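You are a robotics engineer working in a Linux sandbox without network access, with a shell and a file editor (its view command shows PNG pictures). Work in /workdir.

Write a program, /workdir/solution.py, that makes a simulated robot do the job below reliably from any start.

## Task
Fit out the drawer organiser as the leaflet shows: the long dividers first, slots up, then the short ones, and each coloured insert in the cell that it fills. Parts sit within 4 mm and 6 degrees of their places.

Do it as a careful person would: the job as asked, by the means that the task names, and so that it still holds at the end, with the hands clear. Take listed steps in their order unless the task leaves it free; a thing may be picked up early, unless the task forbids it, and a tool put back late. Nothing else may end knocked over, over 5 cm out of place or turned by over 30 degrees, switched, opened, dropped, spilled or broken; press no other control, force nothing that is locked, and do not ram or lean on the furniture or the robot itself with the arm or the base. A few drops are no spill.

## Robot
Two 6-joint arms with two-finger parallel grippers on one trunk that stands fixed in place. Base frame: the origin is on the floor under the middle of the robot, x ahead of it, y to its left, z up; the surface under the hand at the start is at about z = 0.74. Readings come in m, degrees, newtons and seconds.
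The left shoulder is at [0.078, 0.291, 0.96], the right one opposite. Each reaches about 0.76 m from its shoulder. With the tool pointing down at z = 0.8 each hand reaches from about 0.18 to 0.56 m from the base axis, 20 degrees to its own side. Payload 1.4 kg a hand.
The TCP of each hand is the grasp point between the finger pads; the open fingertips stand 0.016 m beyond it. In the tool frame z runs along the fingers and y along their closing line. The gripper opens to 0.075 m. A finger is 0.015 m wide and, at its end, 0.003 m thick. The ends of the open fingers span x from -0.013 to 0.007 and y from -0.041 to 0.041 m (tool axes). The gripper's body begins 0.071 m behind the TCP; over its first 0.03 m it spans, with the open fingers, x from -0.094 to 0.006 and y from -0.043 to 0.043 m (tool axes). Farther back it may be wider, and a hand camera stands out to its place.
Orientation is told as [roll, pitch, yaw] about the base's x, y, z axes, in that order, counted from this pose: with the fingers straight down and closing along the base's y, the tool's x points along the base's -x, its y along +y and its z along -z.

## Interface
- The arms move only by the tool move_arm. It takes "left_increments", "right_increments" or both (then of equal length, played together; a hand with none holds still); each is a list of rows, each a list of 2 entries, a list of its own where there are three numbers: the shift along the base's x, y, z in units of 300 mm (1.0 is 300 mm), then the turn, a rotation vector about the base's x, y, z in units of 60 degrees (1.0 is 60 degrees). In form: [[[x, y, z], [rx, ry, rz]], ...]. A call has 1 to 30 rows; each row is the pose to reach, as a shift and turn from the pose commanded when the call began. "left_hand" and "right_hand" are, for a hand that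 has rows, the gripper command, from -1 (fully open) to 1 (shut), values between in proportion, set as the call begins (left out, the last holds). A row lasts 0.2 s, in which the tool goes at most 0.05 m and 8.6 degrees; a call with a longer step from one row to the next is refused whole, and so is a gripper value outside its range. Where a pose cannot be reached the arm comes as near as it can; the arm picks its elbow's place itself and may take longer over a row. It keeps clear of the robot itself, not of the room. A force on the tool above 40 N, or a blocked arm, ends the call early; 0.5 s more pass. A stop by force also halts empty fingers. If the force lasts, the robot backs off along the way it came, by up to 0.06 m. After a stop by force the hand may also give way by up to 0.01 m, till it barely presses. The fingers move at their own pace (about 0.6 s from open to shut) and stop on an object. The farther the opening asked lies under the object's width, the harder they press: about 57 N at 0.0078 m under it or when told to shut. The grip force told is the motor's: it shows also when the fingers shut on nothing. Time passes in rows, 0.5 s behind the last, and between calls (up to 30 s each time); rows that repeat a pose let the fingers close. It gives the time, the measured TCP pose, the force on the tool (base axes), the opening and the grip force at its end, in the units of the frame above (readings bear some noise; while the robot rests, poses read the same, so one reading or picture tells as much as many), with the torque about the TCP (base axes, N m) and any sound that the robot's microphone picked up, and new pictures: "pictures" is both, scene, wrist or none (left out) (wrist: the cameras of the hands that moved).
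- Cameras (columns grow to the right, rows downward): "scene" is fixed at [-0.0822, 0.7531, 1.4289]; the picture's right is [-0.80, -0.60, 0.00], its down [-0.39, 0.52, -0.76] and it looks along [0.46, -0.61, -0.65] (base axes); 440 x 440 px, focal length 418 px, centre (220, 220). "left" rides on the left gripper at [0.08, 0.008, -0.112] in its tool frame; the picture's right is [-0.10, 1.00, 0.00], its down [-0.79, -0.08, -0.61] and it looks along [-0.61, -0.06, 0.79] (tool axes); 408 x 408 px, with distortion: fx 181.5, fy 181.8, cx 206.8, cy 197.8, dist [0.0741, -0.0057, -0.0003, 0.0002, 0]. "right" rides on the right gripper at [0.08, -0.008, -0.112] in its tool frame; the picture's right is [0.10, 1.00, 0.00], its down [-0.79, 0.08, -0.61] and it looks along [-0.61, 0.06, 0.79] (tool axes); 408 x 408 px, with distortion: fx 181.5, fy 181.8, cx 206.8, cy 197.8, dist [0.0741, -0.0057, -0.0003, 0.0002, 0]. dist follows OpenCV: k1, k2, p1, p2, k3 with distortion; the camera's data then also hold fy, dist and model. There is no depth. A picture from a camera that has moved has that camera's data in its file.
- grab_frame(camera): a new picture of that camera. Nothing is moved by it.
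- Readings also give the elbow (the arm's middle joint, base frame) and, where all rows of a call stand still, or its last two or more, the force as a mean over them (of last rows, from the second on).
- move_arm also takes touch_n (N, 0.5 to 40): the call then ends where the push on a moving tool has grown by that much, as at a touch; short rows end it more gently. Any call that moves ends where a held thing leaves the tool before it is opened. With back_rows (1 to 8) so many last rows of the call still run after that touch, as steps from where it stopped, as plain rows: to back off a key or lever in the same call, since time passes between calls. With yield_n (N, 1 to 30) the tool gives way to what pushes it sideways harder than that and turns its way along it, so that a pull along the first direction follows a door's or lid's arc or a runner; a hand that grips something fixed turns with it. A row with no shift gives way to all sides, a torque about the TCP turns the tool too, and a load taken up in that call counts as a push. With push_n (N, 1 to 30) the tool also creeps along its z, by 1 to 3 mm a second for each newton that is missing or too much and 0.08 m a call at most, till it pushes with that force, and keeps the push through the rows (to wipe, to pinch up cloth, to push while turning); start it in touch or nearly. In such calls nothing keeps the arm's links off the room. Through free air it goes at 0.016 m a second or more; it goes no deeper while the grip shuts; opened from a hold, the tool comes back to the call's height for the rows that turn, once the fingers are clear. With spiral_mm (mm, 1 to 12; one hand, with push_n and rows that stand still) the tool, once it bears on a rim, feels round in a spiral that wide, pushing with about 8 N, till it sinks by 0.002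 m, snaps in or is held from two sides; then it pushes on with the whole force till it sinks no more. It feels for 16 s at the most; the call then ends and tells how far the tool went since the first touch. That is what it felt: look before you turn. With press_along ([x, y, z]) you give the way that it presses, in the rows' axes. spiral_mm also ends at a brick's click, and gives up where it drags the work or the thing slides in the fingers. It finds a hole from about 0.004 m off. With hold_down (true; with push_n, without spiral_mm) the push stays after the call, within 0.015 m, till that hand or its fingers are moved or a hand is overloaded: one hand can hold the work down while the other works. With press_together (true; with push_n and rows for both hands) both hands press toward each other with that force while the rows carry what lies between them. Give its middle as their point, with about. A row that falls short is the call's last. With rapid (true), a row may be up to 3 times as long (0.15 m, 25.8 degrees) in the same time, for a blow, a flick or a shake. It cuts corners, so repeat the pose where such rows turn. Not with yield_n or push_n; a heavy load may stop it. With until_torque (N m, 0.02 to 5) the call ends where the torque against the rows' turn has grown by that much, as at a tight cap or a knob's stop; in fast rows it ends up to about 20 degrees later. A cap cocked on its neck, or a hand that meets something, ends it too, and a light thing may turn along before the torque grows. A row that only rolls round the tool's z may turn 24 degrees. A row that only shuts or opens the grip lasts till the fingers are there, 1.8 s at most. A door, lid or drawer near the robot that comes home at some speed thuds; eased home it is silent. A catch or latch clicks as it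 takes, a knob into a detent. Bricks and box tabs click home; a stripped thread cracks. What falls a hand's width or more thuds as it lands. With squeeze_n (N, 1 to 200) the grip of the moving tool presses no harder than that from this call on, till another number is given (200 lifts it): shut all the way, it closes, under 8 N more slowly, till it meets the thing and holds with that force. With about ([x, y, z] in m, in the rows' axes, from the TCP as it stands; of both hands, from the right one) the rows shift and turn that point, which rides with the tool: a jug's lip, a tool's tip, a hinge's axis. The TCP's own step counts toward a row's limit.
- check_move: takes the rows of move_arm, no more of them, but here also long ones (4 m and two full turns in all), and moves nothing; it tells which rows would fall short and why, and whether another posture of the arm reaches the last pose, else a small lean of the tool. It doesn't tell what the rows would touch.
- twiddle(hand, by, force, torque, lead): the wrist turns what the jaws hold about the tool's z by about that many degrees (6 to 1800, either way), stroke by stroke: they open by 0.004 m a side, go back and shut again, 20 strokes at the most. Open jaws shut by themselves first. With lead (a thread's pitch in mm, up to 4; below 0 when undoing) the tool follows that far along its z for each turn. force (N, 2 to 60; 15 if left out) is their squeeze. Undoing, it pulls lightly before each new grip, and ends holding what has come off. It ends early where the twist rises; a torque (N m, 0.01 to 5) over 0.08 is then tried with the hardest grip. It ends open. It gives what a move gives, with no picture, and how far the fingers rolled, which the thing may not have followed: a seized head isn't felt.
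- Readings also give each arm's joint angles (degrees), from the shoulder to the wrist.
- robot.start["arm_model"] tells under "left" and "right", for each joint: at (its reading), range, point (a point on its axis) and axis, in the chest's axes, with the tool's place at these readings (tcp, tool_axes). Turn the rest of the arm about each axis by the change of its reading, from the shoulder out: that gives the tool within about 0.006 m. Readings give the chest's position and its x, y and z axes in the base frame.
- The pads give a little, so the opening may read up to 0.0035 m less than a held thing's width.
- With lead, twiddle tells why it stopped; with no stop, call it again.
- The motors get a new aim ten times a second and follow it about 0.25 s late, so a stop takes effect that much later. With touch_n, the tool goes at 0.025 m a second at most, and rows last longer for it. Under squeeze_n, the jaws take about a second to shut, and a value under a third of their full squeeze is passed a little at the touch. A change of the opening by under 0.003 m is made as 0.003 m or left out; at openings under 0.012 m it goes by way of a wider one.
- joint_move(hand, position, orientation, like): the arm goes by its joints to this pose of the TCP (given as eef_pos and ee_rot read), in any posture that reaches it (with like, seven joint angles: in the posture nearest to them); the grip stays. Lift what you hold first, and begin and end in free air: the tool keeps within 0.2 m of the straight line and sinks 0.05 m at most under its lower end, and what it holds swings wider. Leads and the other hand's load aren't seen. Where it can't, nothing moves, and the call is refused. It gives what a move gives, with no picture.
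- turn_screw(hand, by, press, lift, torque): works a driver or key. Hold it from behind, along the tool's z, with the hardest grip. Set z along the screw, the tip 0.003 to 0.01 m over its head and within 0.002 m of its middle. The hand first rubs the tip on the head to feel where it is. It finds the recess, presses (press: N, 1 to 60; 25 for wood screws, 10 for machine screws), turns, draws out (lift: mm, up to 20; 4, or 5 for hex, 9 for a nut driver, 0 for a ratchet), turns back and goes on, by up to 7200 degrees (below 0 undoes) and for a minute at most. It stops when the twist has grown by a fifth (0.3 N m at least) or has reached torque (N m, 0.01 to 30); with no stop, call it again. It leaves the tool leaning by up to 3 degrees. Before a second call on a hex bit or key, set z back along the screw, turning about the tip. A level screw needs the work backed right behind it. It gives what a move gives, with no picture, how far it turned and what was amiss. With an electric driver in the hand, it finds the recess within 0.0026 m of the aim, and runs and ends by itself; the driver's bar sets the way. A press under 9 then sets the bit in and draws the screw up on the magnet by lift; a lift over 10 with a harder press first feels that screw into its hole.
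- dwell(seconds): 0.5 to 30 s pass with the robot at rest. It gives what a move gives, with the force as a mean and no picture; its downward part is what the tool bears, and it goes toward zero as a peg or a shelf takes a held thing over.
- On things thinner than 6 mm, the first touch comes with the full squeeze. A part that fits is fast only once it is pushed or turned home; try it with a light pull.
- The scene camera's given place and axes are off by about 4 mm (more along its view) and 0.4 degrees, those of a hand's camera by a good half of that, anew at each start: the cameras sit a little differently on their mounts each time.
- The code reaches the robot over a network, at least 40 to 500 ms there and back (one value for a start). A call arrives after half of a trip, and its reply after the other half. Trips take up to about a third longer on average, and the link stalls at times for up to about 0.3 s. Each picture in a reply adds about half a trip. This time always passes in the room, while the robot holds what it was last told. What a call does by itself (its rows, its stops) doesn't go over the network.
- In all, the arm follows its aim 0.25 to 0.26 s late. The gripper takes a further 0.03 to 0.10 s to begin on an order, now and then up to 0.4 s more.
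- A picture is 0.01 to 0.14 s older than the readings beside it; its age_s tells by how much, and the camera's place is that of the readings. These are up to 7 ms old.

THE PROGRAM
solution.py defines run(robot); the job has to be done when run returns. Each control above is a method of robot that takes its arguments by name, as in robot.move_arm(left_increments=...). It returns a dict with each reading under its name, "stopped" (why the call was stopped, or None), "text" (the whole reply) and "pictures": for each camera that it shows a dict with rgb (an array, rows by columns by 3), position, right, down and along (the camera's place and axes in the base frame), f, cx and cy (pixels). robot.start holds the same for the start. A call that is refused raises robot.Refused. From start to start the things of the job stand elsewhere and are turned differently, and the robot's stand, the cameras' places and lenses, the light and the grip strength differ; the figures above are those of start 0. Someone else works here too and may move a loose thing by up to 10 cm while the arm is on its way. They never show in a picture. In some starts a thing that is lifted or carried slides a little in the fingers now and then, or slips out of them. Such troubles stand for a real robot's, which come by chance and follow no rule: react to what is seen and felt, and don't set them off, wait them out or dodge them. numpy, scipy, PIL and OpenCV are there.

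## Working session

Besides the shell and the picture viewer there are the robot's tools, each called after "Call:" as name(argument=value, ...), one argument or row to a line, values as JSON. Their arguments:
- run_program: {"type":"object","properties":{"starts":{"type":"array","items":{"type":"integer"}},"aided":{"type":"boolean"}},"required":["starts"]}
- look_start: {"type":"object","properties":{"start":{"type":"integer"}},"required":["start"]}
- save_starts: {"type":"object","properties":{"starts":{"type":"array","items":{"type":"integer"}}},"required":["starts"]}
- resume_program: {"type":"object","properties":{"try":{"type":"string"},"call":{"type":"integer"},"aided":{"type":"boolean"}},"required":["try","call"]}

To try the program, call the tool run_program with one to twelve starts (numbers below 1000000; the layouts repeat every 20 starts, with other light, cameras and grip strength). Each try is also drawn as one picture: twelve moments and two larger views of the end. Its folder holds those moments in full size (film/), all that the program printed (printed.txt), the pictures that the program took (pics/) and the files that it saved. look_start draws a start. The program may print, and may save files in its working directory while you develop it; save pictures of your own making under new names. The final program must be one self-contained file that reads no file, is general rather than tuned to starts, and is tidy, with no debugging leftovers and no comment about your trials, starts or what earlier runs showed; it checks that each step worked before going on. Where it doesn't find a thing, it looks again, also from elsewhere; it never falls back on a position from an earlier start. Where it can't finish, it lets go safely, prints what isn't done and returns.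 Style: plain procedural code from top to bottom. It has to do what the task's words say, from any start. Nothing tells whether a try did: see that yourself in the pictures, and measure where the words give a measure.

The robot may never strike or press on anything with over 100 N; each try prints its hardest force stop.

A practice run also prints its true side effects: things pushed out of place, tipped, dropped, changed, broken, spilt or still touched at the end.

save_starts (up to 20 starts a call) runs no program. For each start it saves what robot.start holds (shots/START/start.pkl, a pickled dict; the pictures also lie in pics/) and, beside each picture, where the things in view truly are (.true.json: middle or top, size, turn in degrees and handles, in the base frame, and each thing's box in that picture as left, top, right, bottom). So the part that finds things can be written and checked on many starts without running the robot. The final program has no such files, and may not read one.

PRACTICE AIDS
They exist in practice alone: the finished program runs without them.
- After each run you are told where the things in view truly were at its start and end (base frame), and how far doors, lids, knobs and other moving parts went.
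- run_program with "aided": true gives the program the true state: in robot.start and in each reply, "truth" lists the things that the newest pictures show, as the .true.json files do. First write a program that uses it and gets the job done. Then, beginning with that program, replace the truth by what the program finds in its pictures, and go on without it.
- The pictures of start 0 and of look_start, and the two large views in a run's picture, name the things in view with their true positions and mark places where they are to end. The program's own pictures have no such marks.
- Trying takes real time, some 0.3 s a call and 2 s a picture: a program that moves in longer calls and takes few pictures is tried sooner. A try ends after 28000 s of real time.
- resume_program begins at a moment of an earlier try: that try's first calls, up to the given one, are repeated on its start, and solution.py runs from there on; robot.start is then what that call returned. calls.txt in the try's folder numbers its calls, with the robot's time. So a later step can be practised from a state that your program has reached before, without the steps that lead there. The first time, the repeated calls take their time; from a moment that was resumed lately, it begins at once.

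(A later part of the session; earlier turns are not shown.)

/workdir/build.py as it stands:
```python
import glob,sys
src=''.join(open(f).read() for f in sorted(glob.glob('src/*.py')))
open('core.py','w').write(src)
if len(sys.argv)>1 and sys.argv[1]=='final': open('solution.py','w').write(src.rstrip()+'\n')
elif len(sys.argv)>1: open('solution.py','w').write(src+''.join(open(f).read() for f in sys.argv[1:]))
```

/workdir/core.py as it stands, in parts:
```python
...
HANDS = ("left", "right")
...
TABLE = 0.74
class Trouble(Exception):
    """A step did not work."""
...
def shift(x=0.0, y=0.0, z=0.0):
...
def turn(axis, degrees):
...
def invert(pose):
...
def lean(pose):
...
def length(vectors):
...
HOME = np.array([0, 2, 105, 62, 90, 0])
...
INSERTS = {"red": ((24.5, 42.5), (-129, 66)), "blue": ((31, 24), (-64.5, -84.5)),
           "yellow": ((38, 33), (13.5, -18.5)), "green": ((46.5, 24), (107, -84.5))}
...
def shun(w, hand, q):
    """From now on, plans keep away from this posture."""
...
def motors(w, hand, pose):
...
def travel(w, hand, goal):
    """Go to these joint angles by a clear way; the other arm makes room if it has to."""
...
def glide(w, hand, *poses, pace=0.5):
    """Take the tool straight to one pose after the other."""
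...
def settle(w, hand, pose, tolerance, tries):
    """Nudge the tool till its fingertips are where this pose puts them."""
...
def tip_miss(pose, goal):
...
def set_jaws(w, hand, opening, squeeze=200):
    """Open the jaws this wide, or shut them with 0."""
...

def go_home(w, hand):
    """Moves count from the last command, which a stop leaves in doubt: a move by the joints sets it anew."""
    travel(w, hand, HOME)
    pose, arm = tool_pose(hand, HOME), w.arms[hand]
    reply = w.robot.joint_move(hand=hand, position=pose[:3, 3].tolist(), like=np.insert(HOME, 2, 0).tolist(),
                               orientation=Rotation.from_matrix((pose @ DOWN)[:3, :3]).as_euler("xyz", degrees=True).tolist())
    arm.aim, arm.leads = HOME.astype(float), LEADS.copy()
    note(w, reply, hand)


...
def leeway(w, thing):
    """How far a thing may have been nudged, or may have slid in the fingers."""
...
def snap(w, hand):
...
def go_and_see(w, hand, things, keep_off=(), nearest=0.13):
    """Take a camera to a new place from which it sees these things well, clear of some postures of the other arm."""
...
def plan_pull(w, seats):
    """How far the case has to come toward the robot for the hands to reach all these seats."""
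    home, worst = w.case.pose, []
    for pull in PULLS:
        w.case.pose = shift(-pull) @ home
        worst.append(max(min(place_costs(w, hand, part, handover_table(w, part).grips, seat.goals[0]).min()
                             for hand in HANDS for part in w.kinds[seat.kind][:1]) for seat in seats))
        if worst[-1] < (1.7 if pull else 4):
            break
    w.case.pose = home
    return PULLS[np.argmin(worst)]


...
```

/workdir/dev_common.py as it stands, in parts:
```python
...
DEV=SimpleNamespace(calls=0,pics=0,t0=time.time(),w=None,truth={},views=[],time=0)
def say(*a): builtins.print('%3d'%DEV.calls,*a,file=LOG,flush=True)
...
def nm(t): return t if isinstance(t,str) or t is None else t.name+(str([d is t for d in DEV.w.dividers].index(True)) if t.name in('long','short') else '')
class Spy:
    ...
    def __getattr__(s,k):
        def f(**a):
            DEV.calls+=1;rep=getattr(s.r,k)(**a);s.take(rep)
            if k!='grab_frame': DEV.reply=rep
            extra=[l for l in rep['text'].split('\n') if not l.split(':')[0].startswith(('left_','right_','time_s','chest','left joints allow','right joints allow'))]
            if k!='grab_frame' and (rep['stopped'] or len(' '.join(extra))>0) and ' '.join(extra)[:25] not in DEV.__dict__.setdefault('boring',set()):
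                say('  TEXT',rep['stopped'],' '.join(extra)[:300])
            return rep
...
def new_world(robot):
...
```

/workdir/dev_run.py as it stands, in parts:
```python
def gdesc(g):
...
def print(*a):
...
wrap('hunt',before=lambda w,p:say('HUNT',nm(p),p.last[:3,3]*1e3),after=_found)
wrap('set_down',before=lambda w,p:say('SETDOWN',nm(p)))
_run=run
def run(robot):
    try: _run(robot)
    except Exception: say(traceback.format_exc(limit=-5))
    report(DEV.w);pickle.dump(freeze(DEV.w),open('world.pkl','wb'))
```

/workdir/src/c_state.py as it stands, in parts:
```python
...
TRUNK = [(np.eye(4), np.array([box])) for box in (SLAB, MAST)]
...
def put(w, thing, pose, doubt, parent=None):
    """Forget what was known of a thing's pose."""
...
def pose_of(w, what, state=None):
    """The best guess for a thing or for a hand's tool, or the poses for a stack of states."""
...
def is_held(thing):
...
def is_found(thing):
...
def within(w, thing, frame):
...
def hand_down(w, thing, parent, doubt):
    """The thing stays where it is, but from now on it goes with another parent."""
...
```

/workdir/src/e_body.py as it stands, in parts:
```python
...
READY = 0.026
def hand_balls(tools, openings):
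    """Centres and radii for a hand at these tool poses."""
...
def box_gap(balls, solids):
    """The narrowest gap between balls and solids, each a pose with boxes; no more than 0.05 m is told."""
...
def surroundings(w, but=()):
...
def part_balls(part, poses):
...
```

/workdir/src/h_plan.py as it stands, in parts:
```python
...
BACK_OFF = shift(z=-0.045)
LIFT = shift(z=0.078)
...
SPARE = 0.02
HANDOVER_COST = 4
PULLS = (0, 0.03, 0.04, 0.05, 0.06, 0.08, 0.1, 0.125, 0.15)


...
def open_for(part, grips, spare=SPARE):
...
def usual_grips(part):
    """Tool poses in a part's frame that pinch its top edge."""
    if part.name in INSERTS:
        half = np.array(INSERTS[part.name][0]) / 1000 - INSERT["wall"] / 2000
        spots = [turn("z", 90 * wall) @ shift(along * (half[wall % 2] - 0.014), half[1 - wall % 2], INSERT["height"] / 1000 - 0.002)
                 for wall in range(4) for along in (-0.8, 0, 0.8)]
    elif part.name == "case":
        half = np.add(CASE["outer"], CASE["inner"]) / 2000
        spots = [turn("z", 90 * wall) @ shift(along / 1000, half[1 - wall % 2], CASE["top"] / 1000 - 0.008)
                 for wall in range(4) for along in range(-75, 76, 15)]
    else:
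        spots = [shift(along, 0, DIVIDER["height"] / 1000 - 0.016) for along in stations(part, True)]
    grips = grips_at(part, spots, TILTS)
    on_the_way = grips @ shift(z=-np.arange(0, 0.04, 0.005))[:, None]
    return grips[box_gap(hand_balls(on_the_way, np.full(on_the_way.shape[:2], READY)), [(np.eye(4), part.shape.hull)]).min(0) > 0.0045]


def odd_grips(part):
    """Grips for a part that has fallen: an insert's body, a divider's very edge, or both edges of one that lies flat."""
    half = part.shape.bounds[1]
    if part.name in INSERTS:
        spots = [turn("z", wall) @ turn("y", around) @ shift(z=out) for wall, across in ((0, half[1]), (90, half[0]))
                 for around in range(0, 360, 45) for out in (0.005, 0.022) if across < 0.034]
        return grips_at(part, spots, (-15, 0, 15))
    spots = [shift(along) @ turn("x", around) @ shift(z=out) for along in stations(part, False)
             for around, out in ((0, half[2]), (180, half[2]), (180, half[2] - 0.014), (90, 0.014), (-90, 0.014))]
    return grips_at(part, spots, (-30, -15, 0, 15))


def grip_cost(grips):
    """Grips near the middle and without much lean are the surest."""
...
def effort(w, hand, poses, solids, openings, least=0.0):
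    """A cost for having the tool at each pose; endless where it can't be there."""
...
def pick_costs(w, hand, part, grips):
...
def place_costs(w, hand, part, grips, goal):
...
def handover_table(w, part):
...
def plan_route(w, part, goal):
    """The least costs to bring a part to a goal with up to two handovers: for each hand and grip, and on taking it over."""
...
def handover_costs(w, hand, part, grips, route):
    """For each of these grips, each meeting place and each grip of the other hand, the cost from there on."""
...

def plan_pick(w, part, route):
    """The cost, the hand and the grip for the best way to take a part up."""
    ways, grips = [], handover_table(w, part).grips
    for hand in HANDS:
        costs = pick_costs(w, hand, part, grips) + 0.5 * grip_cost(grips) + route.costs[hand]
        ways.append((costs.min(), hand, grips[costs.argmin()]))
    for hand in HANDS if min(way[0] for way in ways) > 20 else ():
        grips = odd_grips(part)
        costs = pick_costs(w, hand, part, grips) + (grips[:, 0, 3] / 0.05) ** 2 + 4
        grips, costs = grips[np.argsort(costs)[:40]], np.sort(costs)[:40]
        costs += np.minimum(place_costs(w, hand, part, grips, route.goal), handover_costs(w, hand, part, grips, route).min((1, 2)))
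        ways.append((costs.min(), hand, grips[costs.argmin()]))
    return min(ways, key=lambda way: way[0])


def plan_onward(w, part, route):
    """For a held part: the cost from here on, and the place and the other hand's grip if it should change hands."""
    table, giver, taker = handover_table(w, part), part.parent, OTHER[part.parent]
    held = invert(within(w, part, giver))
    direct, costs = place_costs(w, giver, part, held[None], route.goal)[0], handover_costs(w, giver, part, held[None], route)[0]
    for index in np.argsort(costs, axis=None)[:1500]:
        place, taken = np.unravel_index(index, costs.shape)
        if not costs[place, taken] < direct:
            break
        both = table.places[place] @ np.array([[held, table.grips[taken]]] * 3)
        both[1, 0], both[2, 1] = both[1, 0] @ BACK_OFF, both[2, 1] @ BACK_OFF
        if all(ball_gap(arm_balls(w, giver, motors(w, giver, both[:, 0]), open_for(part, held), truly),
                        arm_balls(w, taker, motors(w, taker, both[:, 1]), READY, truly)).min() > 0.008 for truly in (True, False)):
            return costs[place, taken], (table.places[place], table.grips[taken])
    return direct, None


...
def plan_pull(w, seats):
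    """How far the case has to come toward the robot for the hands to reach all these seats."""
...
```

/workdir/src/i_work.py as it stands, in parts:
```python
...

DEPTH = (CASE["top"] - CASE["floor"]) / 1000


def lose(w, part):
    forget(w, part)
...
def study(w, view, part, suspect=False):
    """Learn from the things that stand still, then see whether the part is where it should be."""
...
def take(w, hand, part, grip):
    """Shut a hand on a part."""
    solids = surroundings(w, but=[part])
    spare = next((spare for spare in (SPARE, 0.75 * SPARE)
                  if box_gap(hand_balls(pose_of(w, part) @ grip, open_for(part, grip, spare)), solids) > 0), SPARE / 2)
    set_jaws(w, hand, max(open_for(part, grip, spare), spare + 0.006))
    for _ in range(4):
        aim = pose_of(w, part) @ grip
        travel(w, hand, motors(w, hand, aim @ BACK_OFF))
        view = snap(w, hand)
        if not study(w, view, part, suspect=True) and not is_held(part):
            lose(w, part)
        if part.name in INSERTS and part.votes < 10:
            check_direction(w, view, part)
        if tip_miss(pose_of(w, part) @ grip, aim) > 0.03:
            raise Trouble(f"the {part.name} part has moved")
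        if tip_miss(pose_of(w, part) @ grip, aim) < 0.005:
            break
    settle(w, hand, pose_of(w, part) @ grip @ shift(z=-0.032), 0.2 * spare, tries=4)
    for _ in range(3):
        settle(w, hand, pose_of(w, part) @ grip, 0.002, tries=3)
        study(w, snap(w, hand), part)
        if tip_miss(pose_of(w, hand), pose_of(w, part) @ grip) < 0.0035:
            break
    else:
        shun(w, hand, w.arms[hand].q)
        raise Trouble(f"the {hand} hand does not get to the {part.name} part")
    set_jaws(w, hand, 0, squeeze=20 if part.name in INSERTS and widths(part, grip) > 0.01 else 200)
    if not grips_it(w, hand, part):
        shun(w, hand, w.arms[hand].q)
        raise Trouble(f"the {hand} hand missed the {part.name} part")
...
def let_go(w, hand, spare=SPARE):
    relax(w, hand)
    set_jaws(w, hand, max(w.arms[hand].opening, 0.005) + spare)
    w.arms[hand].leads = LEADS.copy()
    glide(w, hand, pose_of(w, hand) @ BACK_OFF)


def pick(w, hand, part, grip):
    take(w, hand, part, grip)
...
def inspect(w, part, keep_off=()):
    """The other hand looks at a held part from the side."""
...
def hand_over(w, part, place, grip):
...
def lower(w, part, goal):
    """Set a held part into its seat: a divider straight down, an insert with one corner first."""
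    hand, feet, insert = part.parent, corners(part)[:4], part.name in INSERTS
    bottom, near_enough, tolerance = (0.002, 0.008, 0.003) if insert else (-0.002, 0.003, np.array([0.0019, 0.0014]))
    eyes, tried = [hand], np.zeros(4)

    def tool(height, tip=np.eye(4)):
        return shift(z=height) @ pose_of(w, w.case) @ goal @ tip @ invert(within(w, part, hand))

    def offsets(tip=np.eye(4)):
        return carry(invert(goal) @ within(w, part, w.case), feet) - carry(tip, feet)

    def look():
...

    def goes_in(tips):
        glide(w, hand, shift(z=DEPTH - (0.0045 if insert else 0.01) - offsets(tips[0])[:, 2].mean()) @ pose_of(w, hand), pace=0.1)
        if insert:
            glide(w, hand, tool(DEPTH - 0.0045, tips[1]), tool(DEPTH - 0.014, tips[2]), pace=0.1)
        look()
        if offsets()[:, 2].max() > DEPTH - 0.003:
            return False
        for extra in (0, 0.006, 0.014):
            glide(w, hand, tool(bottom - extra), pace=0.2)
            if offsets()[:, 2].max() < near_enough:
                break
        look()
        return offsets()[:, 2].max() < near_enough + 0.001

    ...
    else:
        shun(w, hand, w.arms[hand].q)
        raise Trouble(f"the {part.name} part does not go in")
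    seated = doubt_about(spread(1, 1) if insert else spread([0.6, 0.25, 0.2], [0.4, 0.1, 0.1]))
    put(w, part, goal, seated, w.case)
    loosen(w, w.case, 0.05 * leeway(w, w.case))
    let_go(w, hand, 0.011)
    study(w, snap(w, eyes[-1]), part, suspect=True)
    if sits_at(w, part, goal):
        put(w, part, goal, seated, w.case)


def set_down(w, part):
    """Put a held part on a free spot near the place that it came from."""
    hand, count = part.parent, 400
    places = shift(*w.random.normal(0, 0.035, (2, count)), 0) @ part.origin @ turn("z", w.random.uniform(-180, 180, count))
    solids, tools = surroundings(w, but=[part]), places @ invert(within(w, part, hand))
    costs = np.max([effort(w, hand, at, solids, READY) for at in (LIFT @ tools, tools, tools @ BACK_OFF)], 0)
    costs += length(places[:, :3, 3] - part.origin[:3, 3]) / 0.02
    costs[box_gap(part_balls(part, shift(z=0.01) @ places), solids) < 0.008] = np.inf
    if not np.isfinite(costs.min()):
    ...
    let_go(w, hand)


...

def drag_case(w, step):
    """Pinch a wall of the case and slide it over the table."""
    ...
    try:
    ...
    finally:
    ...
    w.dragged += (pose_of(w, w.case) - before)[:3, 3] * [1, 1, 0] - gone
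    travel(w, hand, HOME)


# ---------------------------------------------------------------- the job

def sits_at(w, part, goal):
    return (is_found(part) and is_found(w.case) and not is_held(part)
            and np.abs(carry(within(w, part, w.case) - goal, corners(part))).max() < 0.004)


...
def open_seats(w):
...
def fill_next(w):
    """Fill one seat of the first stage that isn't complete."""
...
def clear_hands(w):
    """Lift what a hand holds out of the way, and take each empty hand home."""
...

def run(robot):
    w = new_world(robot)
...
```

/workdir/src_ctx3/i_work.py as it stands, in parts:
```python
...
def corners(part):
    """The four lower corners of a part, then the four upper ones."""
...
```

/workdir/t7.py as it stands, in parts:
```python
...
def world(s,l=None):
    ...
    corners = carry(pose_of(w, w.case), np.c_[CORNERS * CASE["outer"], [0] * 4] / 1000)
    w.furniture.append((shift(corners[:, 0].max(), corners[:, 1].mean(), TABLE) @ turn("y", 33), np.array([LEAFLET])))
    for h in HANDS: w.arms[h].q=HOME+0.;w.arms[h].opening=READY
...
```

```bash
cd /workdir && cat > sub.py <<'E'
def sub(f,a,b,n=1):
    s=open(f).read();assert s.count(a)>=1,(f,a);assert n==0 or s.count(a)==n,(f,a,s.count(a));open(f,'w').write(s.replace(a,b))
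def cut(f,a,b,new):
    "replace from marker a up to (not including) marker b"
    s=open(f).read();i=s.index(a);j=s.index(b,i+1) if b else len(s);open(f,'w').write(s[:i]+new+s[j:])
E
python3 - <<'E'
from sub import *
P,W='src/h_plan.py','src/i_work.py'
cut(P,'    on_the_way =','def odd_grips','''    on_the_way = grips @ shift(z=-np.arange(0, 0.04, 0.005))[:, None]
    openings = np.broadcast_to(np.maximum(open_for(part, grips), READY), on_the_way.shape[:2])
    return grips[box_gap(hand_balls(on_the_way, openings), [(np.eye(4), part.shape.hull)]).min(0) > 0.0052]


''')
sub(P,'HANDOVER_COST = 4\n','HANDOVER_COST = 4\nREGRIP_COST = 14\n')
cut(P,'def plan_pick(','def plan_onward','''def free_spots(w, part, count):
    """Upright poses on the table with room all round."""
    spots = (shift(w.random.uniform(0.28, 0.52, count), w.random.uniform(-0.55, 0.55, count), TABLE - part.shape.bounds[0, 2])
             @ turn("z", w.random.uniform(-180, 180, count)))
    return spots[box_gap(part_balls(part, spots), surroundings(w, but=[part])[1:]) > 0.025]


def spot_costs(w, hand, part, grips, spots):
    """A cost for each grip to set the part down at each spot."""
    poses, solids = spots @ grips[:, None], surroundings(w, but=[part])
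    return np.max([effort(w, hand, at, solids, open_for(part, grips)[:, None]) for at in (LIFT @ poses, poses, poses @ BACK_OFF)], 0)


def plan_pick(w, part, route, regrip=True):
    """The cost, the hand and the grip for the best way to take a part up; an insert may be set down on its way."""
    ways, grips, regrip = [], handover_table(w, part).grips, regrip and part.name in INSERTS
    for hand in HANDS:
        onward = np.minimum(route.costs[hand], REGRIP_COST + 2 * grip_cost(grips) if regrip else np.inf)
        costs = pick_costs(w, hand, part, grips) + 0.5 * grip_cost(grips) + onward
        ways.append((costs.min(), hand, grips[costs.argmin()]))
    for hand in HANDS if lean(pose_of(w, part)) > 25 or min(way[0] for way in ways) > 30 else ():
        grips = odd_grips(part)
        costs = pick_costs(w, hand, part, grips) + (grips[:, 0, 3] / 0.05) ** 2 + 4
        grips, costs = grips[np.argsort(costs)[:40]], np.sort(costs)[:40]
        onward = [place_costs(w, hand, part, grips, route.goal), handover_costs(w, hand, part, grips, route).min((1, 2))]
        if regrip:
            onward.append(REGRIP_COST + spot_costs(w, hand, part, grips, free_spots(w, part, 600)).min(1, initial=np.inf))
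        costs += np.min(onward, 0)
        ways.append((costs.min(), hand, grips[costs.argmin()]))
    return min(ways, key=lambda way: way[0])


def plan_spot(w, part, route=None):
    """Where to set a held part down, if need be so that it can be taken from there along a route."""
    hand, spots = part.parent, free_spots(w, part, 2500)
    costs = spot_costs(w, hand, part, invert(within(w, part, hand))[None], spots)[0]
    costs += length(spots[:, :3, 3] - pose_of(w, part)[:3, 3]) / 0.5
    spots, costs = spots[np.argsort(costs)[:150:5]], np.sort(costs)[:150:5]
    if route:
        held = part.pose
        for i, spot in enumerate(spots):
            part.pose, part.parent = spot, None
            costs[i] += min(100, plan_pick(w, part, route, regrip=False)[0])
        part.pose, part.parent = held, hand
    return spots[costs.argmin()] if np.isfinite(costs).any() else None


''')

cut(W,'def set_down(','def drag_case','''def set_down(w, part, route=None):
    """Stand a held part on the table."""
    hand, spot = part.parent, plan_spot(w, part, route)
    if spot is None:
        raise Trouble(f"no room to put the {part.name} part down")
    tool = spot @ invert(within(w, part, hand))
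    travel(w, hand, motors(w, hand, LIFT @ tool))
    glide(w, hand, shift(z=-0.004) @ tool, pace=0.2)
    hand_down(w, part, None, 2 * leeway(w, part))
    let_go(w, hand)
    if not study(w, snap(w, hand), part, suspect=True):
        lose(w, part)


def bring(w, part, route):
    """Take a part from where it is to its goal in the case, or to a spot where it can be gripped better."""
    if not is_held(part):
        cost, hand, grip = plan_pick(w, part, route)
        if not np.isfinite(cost):
            lose(w, part)
        pick(w, hand, part, grip)
    if part.name not in INSERTS and part.votes < 5:
        inspect(w, part)
    for _ in range(4):
        cost, handover = plan_onward(w, part, route)
        if cost > (1.5 * REGRIP_COST if part.name in INSERTS else 200):
            break
        if handover is None:
            return lower(w, part, route.goal)
        hand_over(w, part, *handover)
    set_down(w, part, route)


''')

sub(W,'''    settle(w, hand, pose_of(w, part) @ grip @ shift(z=-0.032), 0.2 * spare, tries=4)
    for _ in range(3):
        settle(w, hand, pose_of(w, part) @ grip, 0.002, tries=3)
        study(w, snap(w, hand), part)
''','''    aim = pose_of(w, part) @ grip
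    settle(w, hand, aim @ shift(z=-0.032), 0.2 * spare, tries=4)
    for _ in range(3):
        settle(w, hand, pose_of(w, part) @ grip, 0.002, tries=3)
        study(w, snap(w, hand), part)
        if tip_miss(pose_of(w, part) @ grip, aim) > 0.015:
            shun(w, hand, w.arms[hand].q)
            raise Trouble(f"the {part.name} part has moved")
''')
sub(W,'''    glide(w, hand, pose_of(w, hand) @ BACK_OFF)


def pick''','''    ways = np.array([pose_of(w, hand) @ BACK_OFF, shift(z=-BACK_OFF[2, 3]) @ pose_of(w, hand)])
    glide(w, hand, ways[np.argmin(effort(w, hand, ways, TRUNK, READY) + [0, 20])])


def pick''')
sub(W,'''            travel(w, hand, HOME)
            set_jaws(w, hand, READY)''','''            go_home(w, hand)
            set_jaws(w, hand, READY)''')

cut(W,'    def goes_in(tips):','        for extra in (0, 0.006','''    def goes_in(tips):
        glide(w, hand, shift(z=DEPTH - (0.0045 if insert else 0.01) - offsets(tips[0])[:, 2].mean()) @ pose_of(w, hand), pace=0.1)
        if insert:
            glide(w, hand, tool(DEPTH - 0.0045, tips[1]), tool(DEPTH - 0.014, tips[2]), pace=0.1)
        look()
        for push, radius in () if insert else ((0.009, 0.003), (0.016, 0.004)):
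            if offsets()[:, 2].max() > DEPTH - 0.005:
                glide(w, hand, *shift(*radius * WIGGLE.T) @ tool(DEPTH - push), pace=0.05)
                look()
        if offsets()[:, 2].max() > DEPTH - 0.003:
            return False
''')
sub(W,'''CASE["floor"]) / 1000

''','''CASE["floor"]) / 1000
WIGGLE = np.array([(0, 0), (1, 0), (0.7, 0.7), (0, 1), (-0.7, 0.7), (-1, 0), (-0.7, -0.7), (0, -1), (0.7, -0.7), (0, 0)])

''')
sub(W,'np.array([0.0019, 0.0014])','np.array([0.0022, 0.0018])')
sub(W,'''    if sits_at(w, part, goal):
        put(w, part, goal, seated, w.case)
''','''    if offsets()[:, 2].max() < 0.004 and np.abs(offsets()).max() < 0.008:
        put(w, part, goal, seated, w.case)
''')
cut(W,'def run(robot):',None,'''def leave(w):
    """Put down whatever is still held and take the hands out of the way."""
    for _ in range(3):
        try:
            clear_hands(w)
            for part in w.things:
                if is_held(part):
                    set_down(w, part)
                    clear_hands(w)
            return
        except (Trouble, w.robot.Refused) as trouble:
            print(trouble)


def run(robot):
    w = new_world(robot)
    upset = True
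    for _ in range(MOST_STEPS):
        try:
            if upset:
                clear_hands(w)
                (take_stock if w.surveyed else survey)(w)
                upset = False
            elif open_seats(w):
                fill_next(w)
            elif length(w.dragged) > 0.02:
                drag_case(w, -w.dragged)
            else:
                break
        except (Trouble, robot.Refused) as trouble:
            print(trouble)
            upset = True
    leave(w)
    for seat in open_seats(w):
        print(f"not done: a {seat.kind} {'insert' if seat.kind in INSERTS else 'divider'} is not in its place")
    if length(w.dragged) > 0.02:
        print("not done: the case is not back where it stood")
''')
sub(W,'''# ---------------------------------------------------------------- the job

''','''# ---------------------------------------------------------------- the job

MOST_STEPS = 50


''')
sub('t7.py','shift(corners[:, 0].max(), corners','shift(max(corners[:, 0].max()+.01,.57), corners')
sub('dev_run.py','_run=run\n','_run=run\nMOST_STEPS=24\n')
sub('dev_run.py',"lambda w,p:say('SETDOWN',nm(p))","lambda w,p,*a:say('SETDOWN',nm(p))")
sub('dev_common.py',"if k!='grab_frame': DEV.reply=rep","if k=='check_move' and 'short' not in rep['text']: return rep\n            if k not in('grab_frame','check_move'): DEV.reply=rep")
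E
python3 build.py && (python3 t8.py 0 1 2 3 4 5 6 7 8 9 > v/t8a.txt & python3 t8.py 10 11 12 13 14 15 16 17 18 19 > v/t8b.txt; wait; cat v/t8a.txt v/t8b.txt | python3 -c "
import sys,re
for l in sys.stdin: print(re.sub(r' -?\d+,-?\d+/-?\d+:-?\d+','',l.rstrip()))")
```

```text
0 pull 0 14s l:0.1 l | l:5.7 l | s:0.2 l | s:0.3 l | s:9.8 l >r >l | r:1.7 l | b:1.2 r | y:1.0 r | g:0.6 r
1 pull 0 14s l:0.8 l | l:8.1 l >r | s:0.5 l | s:1.1 l | s:7.0 l >r | r:1.2 r | b:0.8 r | y:1.4 r | g:0.8 r
2 pull 0.06 17s l:5.8 l >r | l:2.8 l | s:5.9 l >r | s:6.6 l >r | s:6.6 l >r | r:0.9 r | b:2.0 r | y:18.2 r STUCK | g:1.2 r
3 pull 0 13s l:7.6 l >r | l:0.2 l | s:0.3 l | s:0.4 l | s:6.9 l >r | r:1.5 r | b:0.8 r | y:1.0 r | g:0.6 r
4 pull 0 12s l:0.1 l | l:7.5 l >r | s:0.1 l | s:1.6 l | s:1.0 l | r:0.8 r | b:0.8 r | y:1.0 r | g:1.0 r
5 pull 0 12s l:4.8 l | l:0.2 l | s:6.3 l >r | s:6.2 l >r | s:0.2 l | r:0.7 r | b:0.9 r | y:1.1 r | g:14.2 r STUCK
6 pull 0.08 15s l:0.1 l | l:5.8 l >r | s:0.8 l | s:0.4 l | s:10.1 l >r | r:14.5 r STUCK | b:2.0 r | y:1.3 r | g:0.9 r
7 pull 0.03 14s l:0.2 l | l:5.8 l >r | s:1.3 l | s:0.5 l | s:7.7 l >r | r:1.4 r | b:1.0 r | y:1.1 r | g:0.6 r
8 pull 0 13s l:1.0 l | l:8.4 l >r | s:0.5 l | s:1.1 l | s:6.1 l >r | r:2.1 r | b:0.8 r | y:1.0 r | g:0.6 r
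9 pull 0 13s l:4.0 l | l:0.1 l | s:0.1 l | s:8.1 l >r | s:8.2 l >r | r:0.7 r | b:0.6 r | y:1.0 r | g:1.2 r
10 pull 0.03 15s l:5.8 l >r | l:2.8 l | s:6.2 l >r | s:7.2 l >r | s:9.9 l >r | r:0.8 r | b:1.8 r | y:2.2 r | g:1.2 r
11 pull 0 13s l:0.2 l | l:6.4 l >r | s:1.8 r | s:0.5 l | s:0.4 l | r:0.8 r | b:0.8 r | y:1.1 r | g:0.6 r
12 pull 0 13s l:0.3 l | l:8.8 l >r | s:0.4 l | s:0.5 l | s:5.9 l >r | r:14.3 r STUCK | b:1.1 r | y:0.9 r | g:0.6 r
13 pull 0 13s l:0.2 l | l:7.8 l >r | s:0.4 l | s:0.4 l | s:7.1 l >r | r:1.7 l | b:0.8 r | y:1.0 r | g:0.6 r
14 pull 0 12s l:3.4 l | l:2.1 l | s:0.4 l | s:0.4 l | s:6.0 l >r | r:1.4 l | b:1.5 r | y:1.5 r | g:1.6 r
15 pull 0 12s l:7.3 l >r | l:1.1 l | s:0.4 l | s:0.5 l | s:5.8 l >r | r:2.1 r | b:0.9 r | y:1.6 r | g:0.7 r
16 pull 0 12s l:6.2 l >r | l:1.4 l | s:0.4 l | s:0.8 l | s:6.1 l >r | r:1.0 r | b:1.0 r | y:1.3 r | g:0.7 r
17 pull 0.03 13s l:5.0 l | l:2.2 l | s:0.4 l | s:0.4 l | s:6.0 l >r | r:14.3 r STUCK | b:2.0 r | y:1.7 r | g:1.2 r
18 pull 0 13s l:0.1 l | l:4.6 l | s:0.3 l | s:0.3 l | s:7.0 l >r | r:14.2 r STUCK | b:0.8 r | y:1.0 r | g:0.6 r
19 pull 0.03 13s l:9.0 l >r | l:0.4 l | s:6.0 l >r | s:6.1 l >r | s:0.5 l | r:0.7 r | b:0.9 r | y:1.1 r | g:6.3 r
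```

```bash
cd /workdir && python3 - <<'E'
from sub import *
sub('src/h_plan.py','for along in (-0.8, 0, 0.8)]','for along in (-1, -0.5, 0, 0.5, 1)]')
E
python3 build.py && cat > t17.py <<'E'
from t8 import *
for s in (2,5,6,7,12,17,18,19):
    w=world(s);d=plan_pull(w,w.seats);out=[]
    home=w.case.pose
    for pull in (0,d):
      w.case.pose=shift(-pull)@home
      out.append([round(float(min(place_costs(w,h,p,handover_table(w,p).grips,seat.goals[0]).min() for h in HANDS for p in w.kinds[seat.kind][:1])),1) for seat in w.seats])
    r=[]
    for seat in w.seats[5:]:
        p=w.kinds[seat.kind][0]
        if not is_found(p): continue
        c,h,g=min((plan_pick(w,p,plan_route(w,p,goal)) for goal in seat.goals),key=lambda x:x[0]);r.append('%s %.1f %s %s'%(p.name,c,h[0],gdesc(g)))
    print(s,d,out,r,flush=True)
print([np.isfinite(handover_table(w,p).pairs).sum() for p in w.inserts])
E
python3 t17.py
```

```text
2 0.06 [[0.2, 0.3, 0.0, 0.2, inf, 0.2, 0.2, 0.5, 1.0], [0.1, 0.1, 0.0, 0.1, 0.6, 0.2, 0.2, 0.3, 0.6]] ['red 0.4 r -23,13/-90:-14', 'blue 1.8 r -7,22/0:-40', 'yellow 13.8 r 11,31/180:-48', 'green 0.9 r 0,22/0:-32']
5 0 [[0.2, 0.1, 0.0, 0.1, 0.1, 0.1, 0.3, 0.3, 0.5], [0.2, 0.1, 0.0, 0.1, 0.1, 0.1, 0.3, 0.3, 0.5]] ['red 0.2 r 23,0/-90:0', 'blue 0.4 r -29,4/-90:-14', 'yellow 0.7 r 0,31/180:-24', 'green 1.6 r -45,4/-90:-32']
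6 0.08 [[0.1, 0.3, inf, 0.7, 0.1, inf, 0.6, 0.3, 0.2], [0.1, 0.1, 0.6, 0.1, 0.0, 1.2, 0.2, 0.3, 0.1]] ['red 1.7 r 4,41/180:-32', 'blue 1.9 r 0,22/180:-48', 'yellow 1.0 r -11,-31/0:-24', 'green 0.4 r 0,-22/0:-14']
7 0 [[0.1, 0.1, 1.2, 0.3, 0.0, 1.2, 0.5, 0.3, 0.2], [0.1, 0.1, 1.2, 0.3, 0.0, 1.2, 0.5, 0.3, 0.2]] ['red 1.6 r 4,41/180:-32', 'blue 0.9 r 0,22/180:-32', 'yellow 0.5 r -11,31/0:-14', 'green 0.3 r 0,-22/0:-14']
12 0 [[0.1, 0.5, 0.1, 0.3, 0.1, 0.6, 0.3, 0.3, 0.2], [0.1, 0.5, 0.1, 0.3, 0.1, 0.6, 0.3, 0.3, 0.2]] ['red 4.0 r 23,-13/89:-48', 'blue 0.7 r 29,-4/89:-24', 'yellow 0.5 r 0,31/0:-14', 'green 0.3 r 0,-22/0:0']
17 0.03 [[0.3, inf, 0.3, 0.3, 0.6, 0.9, 0.3, 0.6, 0.7], [0.1, 0.7, 0.1, 0.3, 0.4, 0.6, 0.3, 0.5, 0.4]] ['red 14.3 r 23,0/-90:0', 'blue 2.0 r 0,-22/180:-40', 'yellow 1.5 r 11,-31/180:-40', 'green 0.9 r 0,22/180:-32']
18 0 [[0.0, 0.1, 0.0, 0.1, 0.1, 0.2, 0.1, 0.3, 0.1], [0.0, 0.1, 0.0, 0.1, 0.1, 0.2, 0.1, 0.3, 0.1]] ['red 2.4 l -4,-41/0:-32', 'blue 0.4 r -7,-22/0:-14', 'yellow 0.4 r 0,-31/180:-14', 'green 0.2 r 0,-22/0:0']
19 0 [[0.7, 0.1, 0.1, 0.1, 0.3, 0.2, 0.5, 0.5, 1.2], [0.7, 0.1, 0.1, 0.1, 0.3, 0.2, 0.5, 0.5, 1.2]] ['red 0.3 r 23,0/-90:0', 'blue 0.7 r 29,-4/89:-24', 'yellow 0.7 r 0,-31/180:-24', 'green 14.3 r 0,-22/0:0']
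[np.int64(0), np.int64(0), np.int64(0), np.int64(0)]
```

```bash
cd /workdir && python3 - <<'E'
from sub import *
sub('src/h_plan.py','(1.7 if pull else 4)','(2.2 if pull else 4)')
sub('dev_run.py','''    try: _run(robot)
''','''    try:
        _run(robot);w=DEV.w;say('FINAL')
        for h in HANDS:
            go_and_see(w,h,[w.case],nearest=.2);travel(w,h,HOME)
''')
E
python3 build.py dev_common.py dev_run.py && python3 -m pyflakes core.py 2>/dev/null | head
```

```text
(no output)
```

Call:
run_program(
  starts=[2,8,9,10,12,14,17,19],
  aided=true,
)

```text
start 2: the program ran to its end; ended at 1987 s after 868 calls; force stops 0; side effects: do bin yellow on the floor; picture: runs/022_start2/film.png
truly, at the start (base frame, m): bamboo case middle [0.572, -0.169, 0.769], turned 0.0 degrees; long divider middle [0.536, 0.314, 0.774], turned 3.0 degrees; long divider middle [0.539, 0.267, 0.774], turned -177.0 degrees; short divider middle [0.541, 0.219, 0.774], turned 3.0 degrees; short divider middle [0.544, 0.171, 0.774], turned 3.0 degrees; short divider middle [0.546, 0.123, 0.774], turned -177.0 degrees; red insert middle [0.545, -0.407, 0.783], turned 73.0 degrees; yellow insert middle [0.687, -0.519, 0.783], turned 128.0 degrees; green insert middle [0.451, -0.551, 0.783], turned -21.0 degrees; blue insert middle [0.675, -0.422, 0.783], turned 12.0 degrees; divider board middle [0.541, 0.219, 0.752], turned -87.0 degrees
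truly, at the end (base frame, m): bamboo case middle [0.517, -0.163, 0.769], turned 1.0 degrees; long divider middle [0.516, -0.144, 0.773], turned 1.0 degrees; long divider middle [0.517, -0.219, 0.773], turned 1.0 degrees; short divider middle [0.417, -0.164, 0.773], turned 91.0 degrees; short divider middle [0.487, -0.163, 0.773], turned 91.0 degrees; short divider middle [0.572, -0.162, 0.773], turned 91.0 degrees; red insert middle [0.388, -0.1, 0.782], turned -179.0 degrees; yellow insert middle [-0.319, -0.997, 0.033], turned -144.0 degrees; green insert middle [0.462, -0.557, 0.783], turned -31.0 degrees; blue insert middle [0.453, -0.249, 0.782], turned 1.0 degrees; divider board middle [0.541, 0.22, 0.752], turned -87.0 degrees; bin board middle [0.575, -0.498, 0.744], turned -94.0 degrees

start 8: the program ran to its end; ended at 738 s after 402 calls; force stops 0; side effects: none; picture: runs/022_start8/film.png
truly, at the start (base frame, m): bamboo case middle [0.524, -0.088, 0.769], turned -94.0 degrees; long divider middle [0.441, 0.322, 0.774], turned 2.0 degrees; long divider middle [0.442, 0.274, 0.774], turned -178.0 degrees; short divider middle [0.444, 0.226, 0.774], turned 2.0 degrees; short divider middle [0.445, 0.178, 0.774], turned 2.0 degrees; short divider middle [0.446, 0.13, 0.774], turned -178.0 degrees; red insert middle [0.393, -0.373, 0.783], turned -85.0 degrees; yellow insert middle [0.498, -0.499, 0.783], turned -180.0 degrees; green insert middle [0.343, -0.483, 0.783], turned -106.0 degrees; blue insert middle [0.476, -0.317, 0.783], turned 5.0 degrees; divider board middle [0.444, 0.226, 0.752], turned -88.0 degrees; bin board middle [0.458, -0.428, 0.744], turned -85.0 degrees
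truly, at the end (base frame, m): bamboo case middle [0.446, -0.081, 0.769], turned -94.0 degrees; long divider middle [0.39, -0.077, 0.773], turned -94.0 degrees; long divider middle [0.465, -0.082, 0.773], turned -94.0 degrees; short divider middle [0.453, 0.019, 0.773], turned -4.0 degrees; short divider middle [0.448, -0.052, 0.773], turned -4.0 degrees; short divider middle [0.442, -0.137, 0.773], turned -4.0 degrees; red insert middle [0.52, 0.044, 0.782], turned -94.0 degrees; yellow insert middle [0.426, -0.092, 0.782], turned -94.0 degrees; green insert middle [0.354, -0.181, 0.782], turned 85.0 degrees; blue insert middle [0.367, -0.012, 0.782], turned 86.0 degrees; divider board middle [0.443, 0.226, 0.752], turned -88.0 degrees; bin board middle [0.458, -0.428, 0.744], turned -85.0 degrees

start 9: the program ran to its end; ended at 628 s after 386 calls; force stops 0; side effects: none; picture: runs/022_start9/film.png
truly, at the start (base frame, m): bamboo case middle [0.395, 0.009, 0.769], turned 11.0 degrees; long divider middle [0.438, 0.432, 0.774], turned -17.0 degrees; long divider middle [0.424, 0.386, 0.774], turned 163.0 degrees; short divider middle [0.41, 0.34, 0.774], turned -17.0 degrees; short divider middle [0.396, 0.294, 0.774], turned -17.0 degrees; short divider middle [0.382, 0.248, 0.774], turned 163.0 degrees; red insert middle [0.432, -0.238, 0.783], turned -104.0 degrees; yellow insert middle [0.462, -0.379, 0.783], turned 96.0 degrees; green insert middle [0.298, -0.406, 0.781], turned 173.0 degrees; blue insert middle [0.353, -0.326, 0.783], turned 178.0 degrees; divider board middle [0.41, 0.34, 0.752], turned -107.0 degrees; bin board middle [0.444, -0.342, 0.744], turned -97.0 degrees
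truly, at the end (base frame, m): bamboo case middle [0.395, 0.009, 0.769], turned 11.0 degrees; long divider middle [0.392, 0.028, 0.773], turned 11.0 degrees; long divider middle [0.406, -0.046, 0.773], turned 11.0 degrees; short divider middle [0.451, 0.02, 0.773], turned 101.0 degrees; short divider middle [0.367, 0.004, 0.773], turned 101.0 degrees; short divider middle [0.298, -0.011, 0.773], turned 101.0 degrees; red insert middle [0.258, 0.048, 0.782], turned 11.0 degrees; yellow insert middle [0.413, -0.008, 0.782], turned -169.0 degrees; green insert middle [0.516, -0.054, 0.782], turned 10.0 degrees; blue insert middle [0.349, -0.086, 0.782], turned -168.0 degrees; divider board middle [0.41, 0.34, 0.752], turned -107.0 degrees; bin board middle [0.444, -0.342, 0.744], turned -97.0 degrees

start 10: the program ran to its end; ended at 837 s after 558 calls; force stops 0; side effects: none; picture: runs/022_start10/film.png
truly, at the start (base frame, m): bamboo case middle [0.556, -0.174, 0.769], turned -4.0 degrees; long divider middle [0.567, 0.313, 0.774], turned -8.0 degrees; long divider middle [0.561, 0.265, 0.774], turned 172.0 degrees; short divider middle [0.554, 0.218, 0.774], turned -8.0 degrees; short divider middle [0.548, 0.17, 0.774], turned -8.0 degrees; short divider middle [0.542, 0.122, 0.774], turned 172.0 degrees; red insert middle [0.534, -0.368, 0.783], turned -98.0 degrees; yellow insert middle [0.671, -0.522, 0.783], turned 144.0 degrees; green insert middle [0.557, -0.542, 0.783], turned -49.0 degrees; blue insert middle [0.672, -0.379, 0.783], turned -25.0 degrees; divider board middle [0.554, 0.218, 0.752], turned -98.0 degrees
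truly, at the end (base frame, m): bamboo case middle [0.549, -0.174, 0.769], turned -4.0 degrees; long divider middle [0.55, -0.155, 0.773], turned -4.0 degrees; long divider middle [0.545, -0.229, 0.773], turned -4.0 degrees; short divider middle [0.449, -0.167, 0.773], turned 86.0 degrees; short divider middle [0.605, -0.177, 0.773], turned 86.0 degrees; short divider middle [0.52, -0.172, 0.773], turned 86.0 degrees; red insert middle [0.424, -0.098, 0.782], turned -3.0 degrees; yellow insert middle [0.559, -0.194, 0.782], turned 176.0 degrees; green insert middle [0.651, -0.263, 0.782], turned -4.0 degrees; blue insert middle [0.479, -0.253, 0.782], turned -4.0 degrees; divider board middle [0.554, 0.217, 0.752], turned -98.0 degrees; bin board middle [0.581, -0.445, 0.744], turned -89.0 degrees

start 12: the program ran to its end; ended at 362 s after 226 calls; force stops 0; side effects: do long1 is still touched; picture: runs/022_start12/film.png
truly, at the start (base frame, m): bamboo case middle [0.504, -0.035, 0.769], turned -93.0 degrees; long divider middle [0.481, 0.384, 0.774], turned -1.0 degrees; long divider middle [0.48, 0.336, 0.774], turned 179.0 degrees; short divider middle [0.479, 0.288, 0.774], turned -1.0 degrees; short divider middle [0.478, 0.24, 0.774], turned -1.0 degrees; short divider middle [0.477, 0.192, 0.774], turned 179.0 degrees; red insert middle [0.403, -0.299, 0.783], turned -136.0 degrees; yellow insert middle [0.473, -0.479, 0.783], turned 3.0 degrees; green insert middle [0.339, -0.402, 0.783], turned 10.0 degrees; blue insert middle [0.585, -0.397, 0.78], turned -94.0 degrees; divider board middle [0.479, 0.288, 0.752], turned -91.0 degrees; bin board middle [0.442, -0.384, 0.744], turned -87.0 degrees
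truly, at the end (base frame, m): bamboo case middle [0.504, -0.035, 0.769], turned -93.0 degrees; long divider middle [0.448, -0.031, 0.773], turned -94.0 degrees; long divider middle [0.285, 0.296, 0.958], turned -179.0 degrees; short divider middle [0.479, 0.288, 0.774], turned -1.0 degrees; short divider middle [0.478, 0.24, 0.774], turned -1.0 degrees; short divider middle [0.477, 0.192, 0.774], turned 179.0 degrees; red insert middle [0.403, -0.299, 0.783], turned -136.0 degrees; yellow insert middle [0.473, -0.479, 0.783], turned 3.0 degrees; green insert middle [0.339, -0.402, 0.783], turned 10.0 degrees; blue insert middle [0.585, -0.397, 0.78], turned -94.0 degrees; bin board middle [0.442, -0.384, 0.744], turned -87.0 degrees; divider board middle [0.479, 0.288, 0.752], turned -91.0 degrees

start 14: the program ran to its end; ended at 752 s after 477 calls; force stops 0; side effects: none; picture: runs/022_start14/film.png
truly, at the start (base frame, m): bamboo case middle [0.534, 0.069, 0.769], turned -92.0 degrees; long divider middle [0.482, 0.508, 0.774], turned 0.0 degrees; long divider middle [0.482, 0.46, 0.774], turned 180.0 degrees; short divider middle [0.481, 0.412, 0.774], turned 0.0 degrees; short divider middle [0.481, 0.364, 0.774], turned 0.0 degrees; short divider middle [0.481, 0.316, 0.774], turned 180.0 degrees; red insert middle [0.401, -0.168, 0.783], turned 22.0 degrees; yellow insert middle [0.578, -0.376, 0.782], turned -119.0 degrees; green insert middle [0.651, -0.163, 0.781], turned -162.0 degrees; blue insert middle [0.494, -0.158, 0.783], turned 174.0 degrees; divider board middle [0.481, 0.412, 0.752], turned -90.0 degrees; bin board middle [0.503, -0.242, 0.744], turned -96.0 degrees
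truly, at the end (base frame, m): bamboo case middle [0.534, 0.069, 0.769], turned -92.0 degrees; long divider middle [0.553, 0.069, 0.773], turned -92.0 degrees; long divider middle [0.478, 0.071, 0.773], turned -92.0 degrees; short divider middle [0.536, 0.098, 0.773], turned -2.0 degrees; short divider middle [0.538, 0.169, 0.773], turned -2.0 degrees; short divider middle [0.533, 0.013, 0.773], turned -2.0 degrees; red insert middle [0.606, 0.197, 0.782], turned 89.0 degrees; yellow insert middle [0.515, 0.057, 0.782], turned -92.0 degrees; green insert middle [0.447, -0.034, 0.782], turned -91.0 degrees; blue insert middle [0.453, 0.137, 0.782], turned -92.0 degrees; bin board middle [0.503, -0.242, 0.744], turned -96.0 degrees; divider board middle [0.481, 0.412, 0.752], turned -90.0 degrees

start 17: the program ran to its end; ended at 1734 s after 828 calls; force stops 0; side effects: none; picture: runs/022_start17/film.png
truly, at the start (base frame, m): bamboo case middle [0.574, 0.077, 0.769], turned -91.0 degrees; long divider middle [0.504, 0.502, 0.774], turned 3.0 degrees; long divider middle [0.506, 0.454, 0.774], turned -177.0 degrees; short divider middle [0.508, 0.406, 0.774], turned 3.0 degrees; short divider middle [0.51, 0.358, 0.774], turned 3.0 degrees; short divider middle [0.513, 0.31, 0.774], turned -177.0 degrees; red insert middle [0.409, -0.159, 0.783], turned 113.0 degrees; yellow insert middle [0.632, -0.328, 0.783], turned -160.0 degrees; green insert middle [0.611, -0.174, 0.783], turned -157.0 degrees; blue insert middle [0.542, -0.334, 0.783], turned 100.0 degrees; divider board middle [0.508, 0.406, 0.752], turned -87.0 degrees; bin board middle [0.503, -0.245, 0.744], turned -80.0 degrees
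truly, at the end (base frame, m): bamboo case middle [0.572, 0.075, 0.769], turned -90.0 degrees; long divider middle [0.591, 0.075, 0.773], turned -90.0 degrees; long divider middle [0.516, 0.075, 0.773], turned -90.0 degrees; short divider middle [0.572, 0.105, 0.773], turned 0.0 degrees; short divider middle [0.572, 0.175, 0.773], turned 0.0 degrees; short divider middle [0.572, 0.019, 0.773], turned 0.0 degrees; red insert middle [0.638, 0.203, 0.782], turned -90.0 degrees; yellow insert middle [0.552, 0.062, 0.782], turned -90.0 degrees; green insert middle [0.488, -0.032, 0.782], turned -91.0 degrees; blue insert middle [0.488, 0.14, 0.782], turned -89.0 degrees; bin board middle [0.503, -0.245, 0.744], turned -80.0 degrees; divider board middle [0.508, 0.407, 0.752], turned -87.0 degrees

start 19: the program ran to its end; ended at 1234 s after 639 calls; force stops 0; side effects: none; picture: runs/022_start19/film.png
truly, at the start (base frame, m): bamboo case middle [0.498, -0.037, 0.769], turned 81.0 degrees; long divider middle [0.451, 0.401, 0.774], turned 6.0 degrees; long divider middle [0.456, 0.353, 0.774], turned -174.0 degrees; short divider middle [0.461, 0.306, 0.774], turned 6.0 degrees; short divider middle [0.466, 0.258, 0.774], turned 6.0 degrees; short divider middle [0.471, 0.21, 0.774], turned -174.0 degrees; red insert middle [0.454, -0.288, 0.783], turned 172.0 degrees; yellow insert middle [0.565, -0.428, 0.783], turned -160.0 degrees; green insert middle [0.402, -0.489, 0.782], turned -44.0 degrees; blue insert middle [0.549, -0.313, 0.783], turned -117.0 degrees; bin board middle [0.455, -0.369, 0.744], turned -94.0 degrees; divider board middle [0.461, 0.306, 0.752], turned -84.0 degrees
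truly, at the end (base frame, m): bamboo case middle [0.498, -0.037, 0.769], turned 81.0 degrees; long divider middle [0.479, -0.034, 0.773], turned 81.0 degrees; long divider middle [0.554, -0.046, 0.773], turned 81.0 degrees; short divider middle [0.494, -0.066, 0.773], turned 171.0 degrees; short divider middle [0.482, -0.136, 0.773], turned 171.0 degrees; short divider middle [0.507, 0.018, 0.773], turned 171.0 degrees; red insert middle [0.412, -0.154, 0.782], turned -99.0 degrees; yellow insert middle [0.519, -0.027, 0.782], turned -99.0 degrees; green insert middle [0.388, -0.46, 0.783], turned 91.0 degrees; blue insert middle [0.571, -0.115, 0.782], turned -100.0 degrees; divider board middle [0.461, 0.305, 0.752], turned -84.0 degrees; bin board middle [0.455, -0.369, 0.744], turned -94.0 degrees
```

```bash
cd /workdir && python3 summ.py 022 | cut -c1-1500
```

```text
022_start2 {MOVED bamboo case [0.572, -0.169, 0.769] 0.0 [0.528, -0.162, 0.769] 2.0}@50 {MOVED bamboo case [0.528, -0.162, 0.769] 2.0 [0.517, -0.163, 0.769] 1.0}@51 drag55 > l1R l0L > s2R > s3R > s4R(2/1@271) rdR beR {SETDOWN yellow}@389 [yellow is not where it should be]@398 {FOUND yellow [ 395. -407. 835.] hd -127 lean 125 off 3 51.0 56}@416 [yellow is not where it should be]@416 [yellow cannot be found]@463 {FOUND yellow [ 418. -495. 849.] hd -32 lean 113 off 4 147.0 67}@498 [no clear way for right arm]@501 [yellow is not where it should be]@520 [yellow cannot be found]@577 | 868 calls, 2407s, ns12
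022_start8 {MOVED bamboo case [0.524, -0.088, 0.769] -94.0 [0.492, -0.085, 0.769] -94.0}@17 {MOVED bamboo case [0.492, -0.085, 0.769] -94.0 [0.46, -0.082, 0.769] -94.0}@18 {MOVED bamboo case [0.46, -0.082, 0.769] -94.0 [0.446, -0.081, 0.769] -94.0}@19 l0L > l1R s2L s3L > s4L rdR beR ywR gnR | 402 calls, 933s, ns2
022_start9 {MOVED blue insert [0.353, -0.326, 0.783] 178.0 [0.361, -0.355, 0.783] 178.0}@35 l1L l0L s4L > s3R > s2R rdR beR ywR gnR | 386 calls, 785s, ns2
022_start10 {MOVED bamboo case [0.556, -0.174, 0.769] -4.0 [0.54, -0.171, 0.769] -3.0}@41 drag26 > l1R l0L > s2R {MOVED bamboo case [0.531, -0.171, 0.769] -4.0 [0.511, -0.17, 0.769] -3.0}@200 drag52 s4L > [right does not get to short part]@266 > [right does not get to short part]@297 > s3R(2/1@327) rdR beR [yellow has moved]@436 gnR ywR {MOVED bamboo case [0.506, -0.169, 0.769] -3.0 [0.536, -0.172, 0.769] -4.0}@530 drag9 | 558 calls, 1113s, ns4
022_start12 l0L(2/2@41) [l1L 4/4 left cannot reach]@147 [left cannot reach]@150 | 226 calls, 420s, ns2
022_start14 l1L(2/2@47) l0L s3L s2L(3/2@205) > s4R rdL beR ywR gnR(2/2@424) | 477 calls, 1042s, ns7
022_start17 {MOVED bamboo case [0.574, 0.077, 0.769] -91.0 [0.561, 0.078, 0.772] -91.0}@42 {MOVED bamboo case [0.561, 0.078, 0.772] -91.0 [0.549, 0.078, 0.769] -91.0}@43 drag27 [l1L 3/2 left was stopped: out of reach]@108 [l1L 2/2 left was stopped: out of reach]@164 [right was stopped: out of reach]@165 l1L(4/2@170) [l0L 3/5 long does not go in]@312 > > l0L [left does not get to short part]@396 s2L > [s4R 0/0 left was stopped: out of reach]@470 s4R(3/3@478) s3L {SETDOWN red}@607 rdL beR(4/2@658) ywR gnR {MOVED bamboo case [0.56, 0.075, 0.769] -90.0 [0.572, 0.075, 0.769] -90.0}@807 drag4 | 828 calls, 2196s, ns42
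022_start19 [left missed long part]@43 l0L(4/2@66) > l1R [short is not where it should be]@200 {FOUND short4 [465. 222. 774.] hd -172 lean 0 off 13 -174.0 0}@221 > s2R s4L > s3R rdR beR ywR {SETDOWN green}@472 [green has moved]@487 {SETDOWN green}@512 {SETDOWN green}@528 {SETDOWN green}@543 {SETDOWN green}@558 {SETDOWN green}@575 {SETDOWN green}@591 {SETDOWN green}@606 {SETDOWN green}@621 | 639 calls, 1659s, ns6
```

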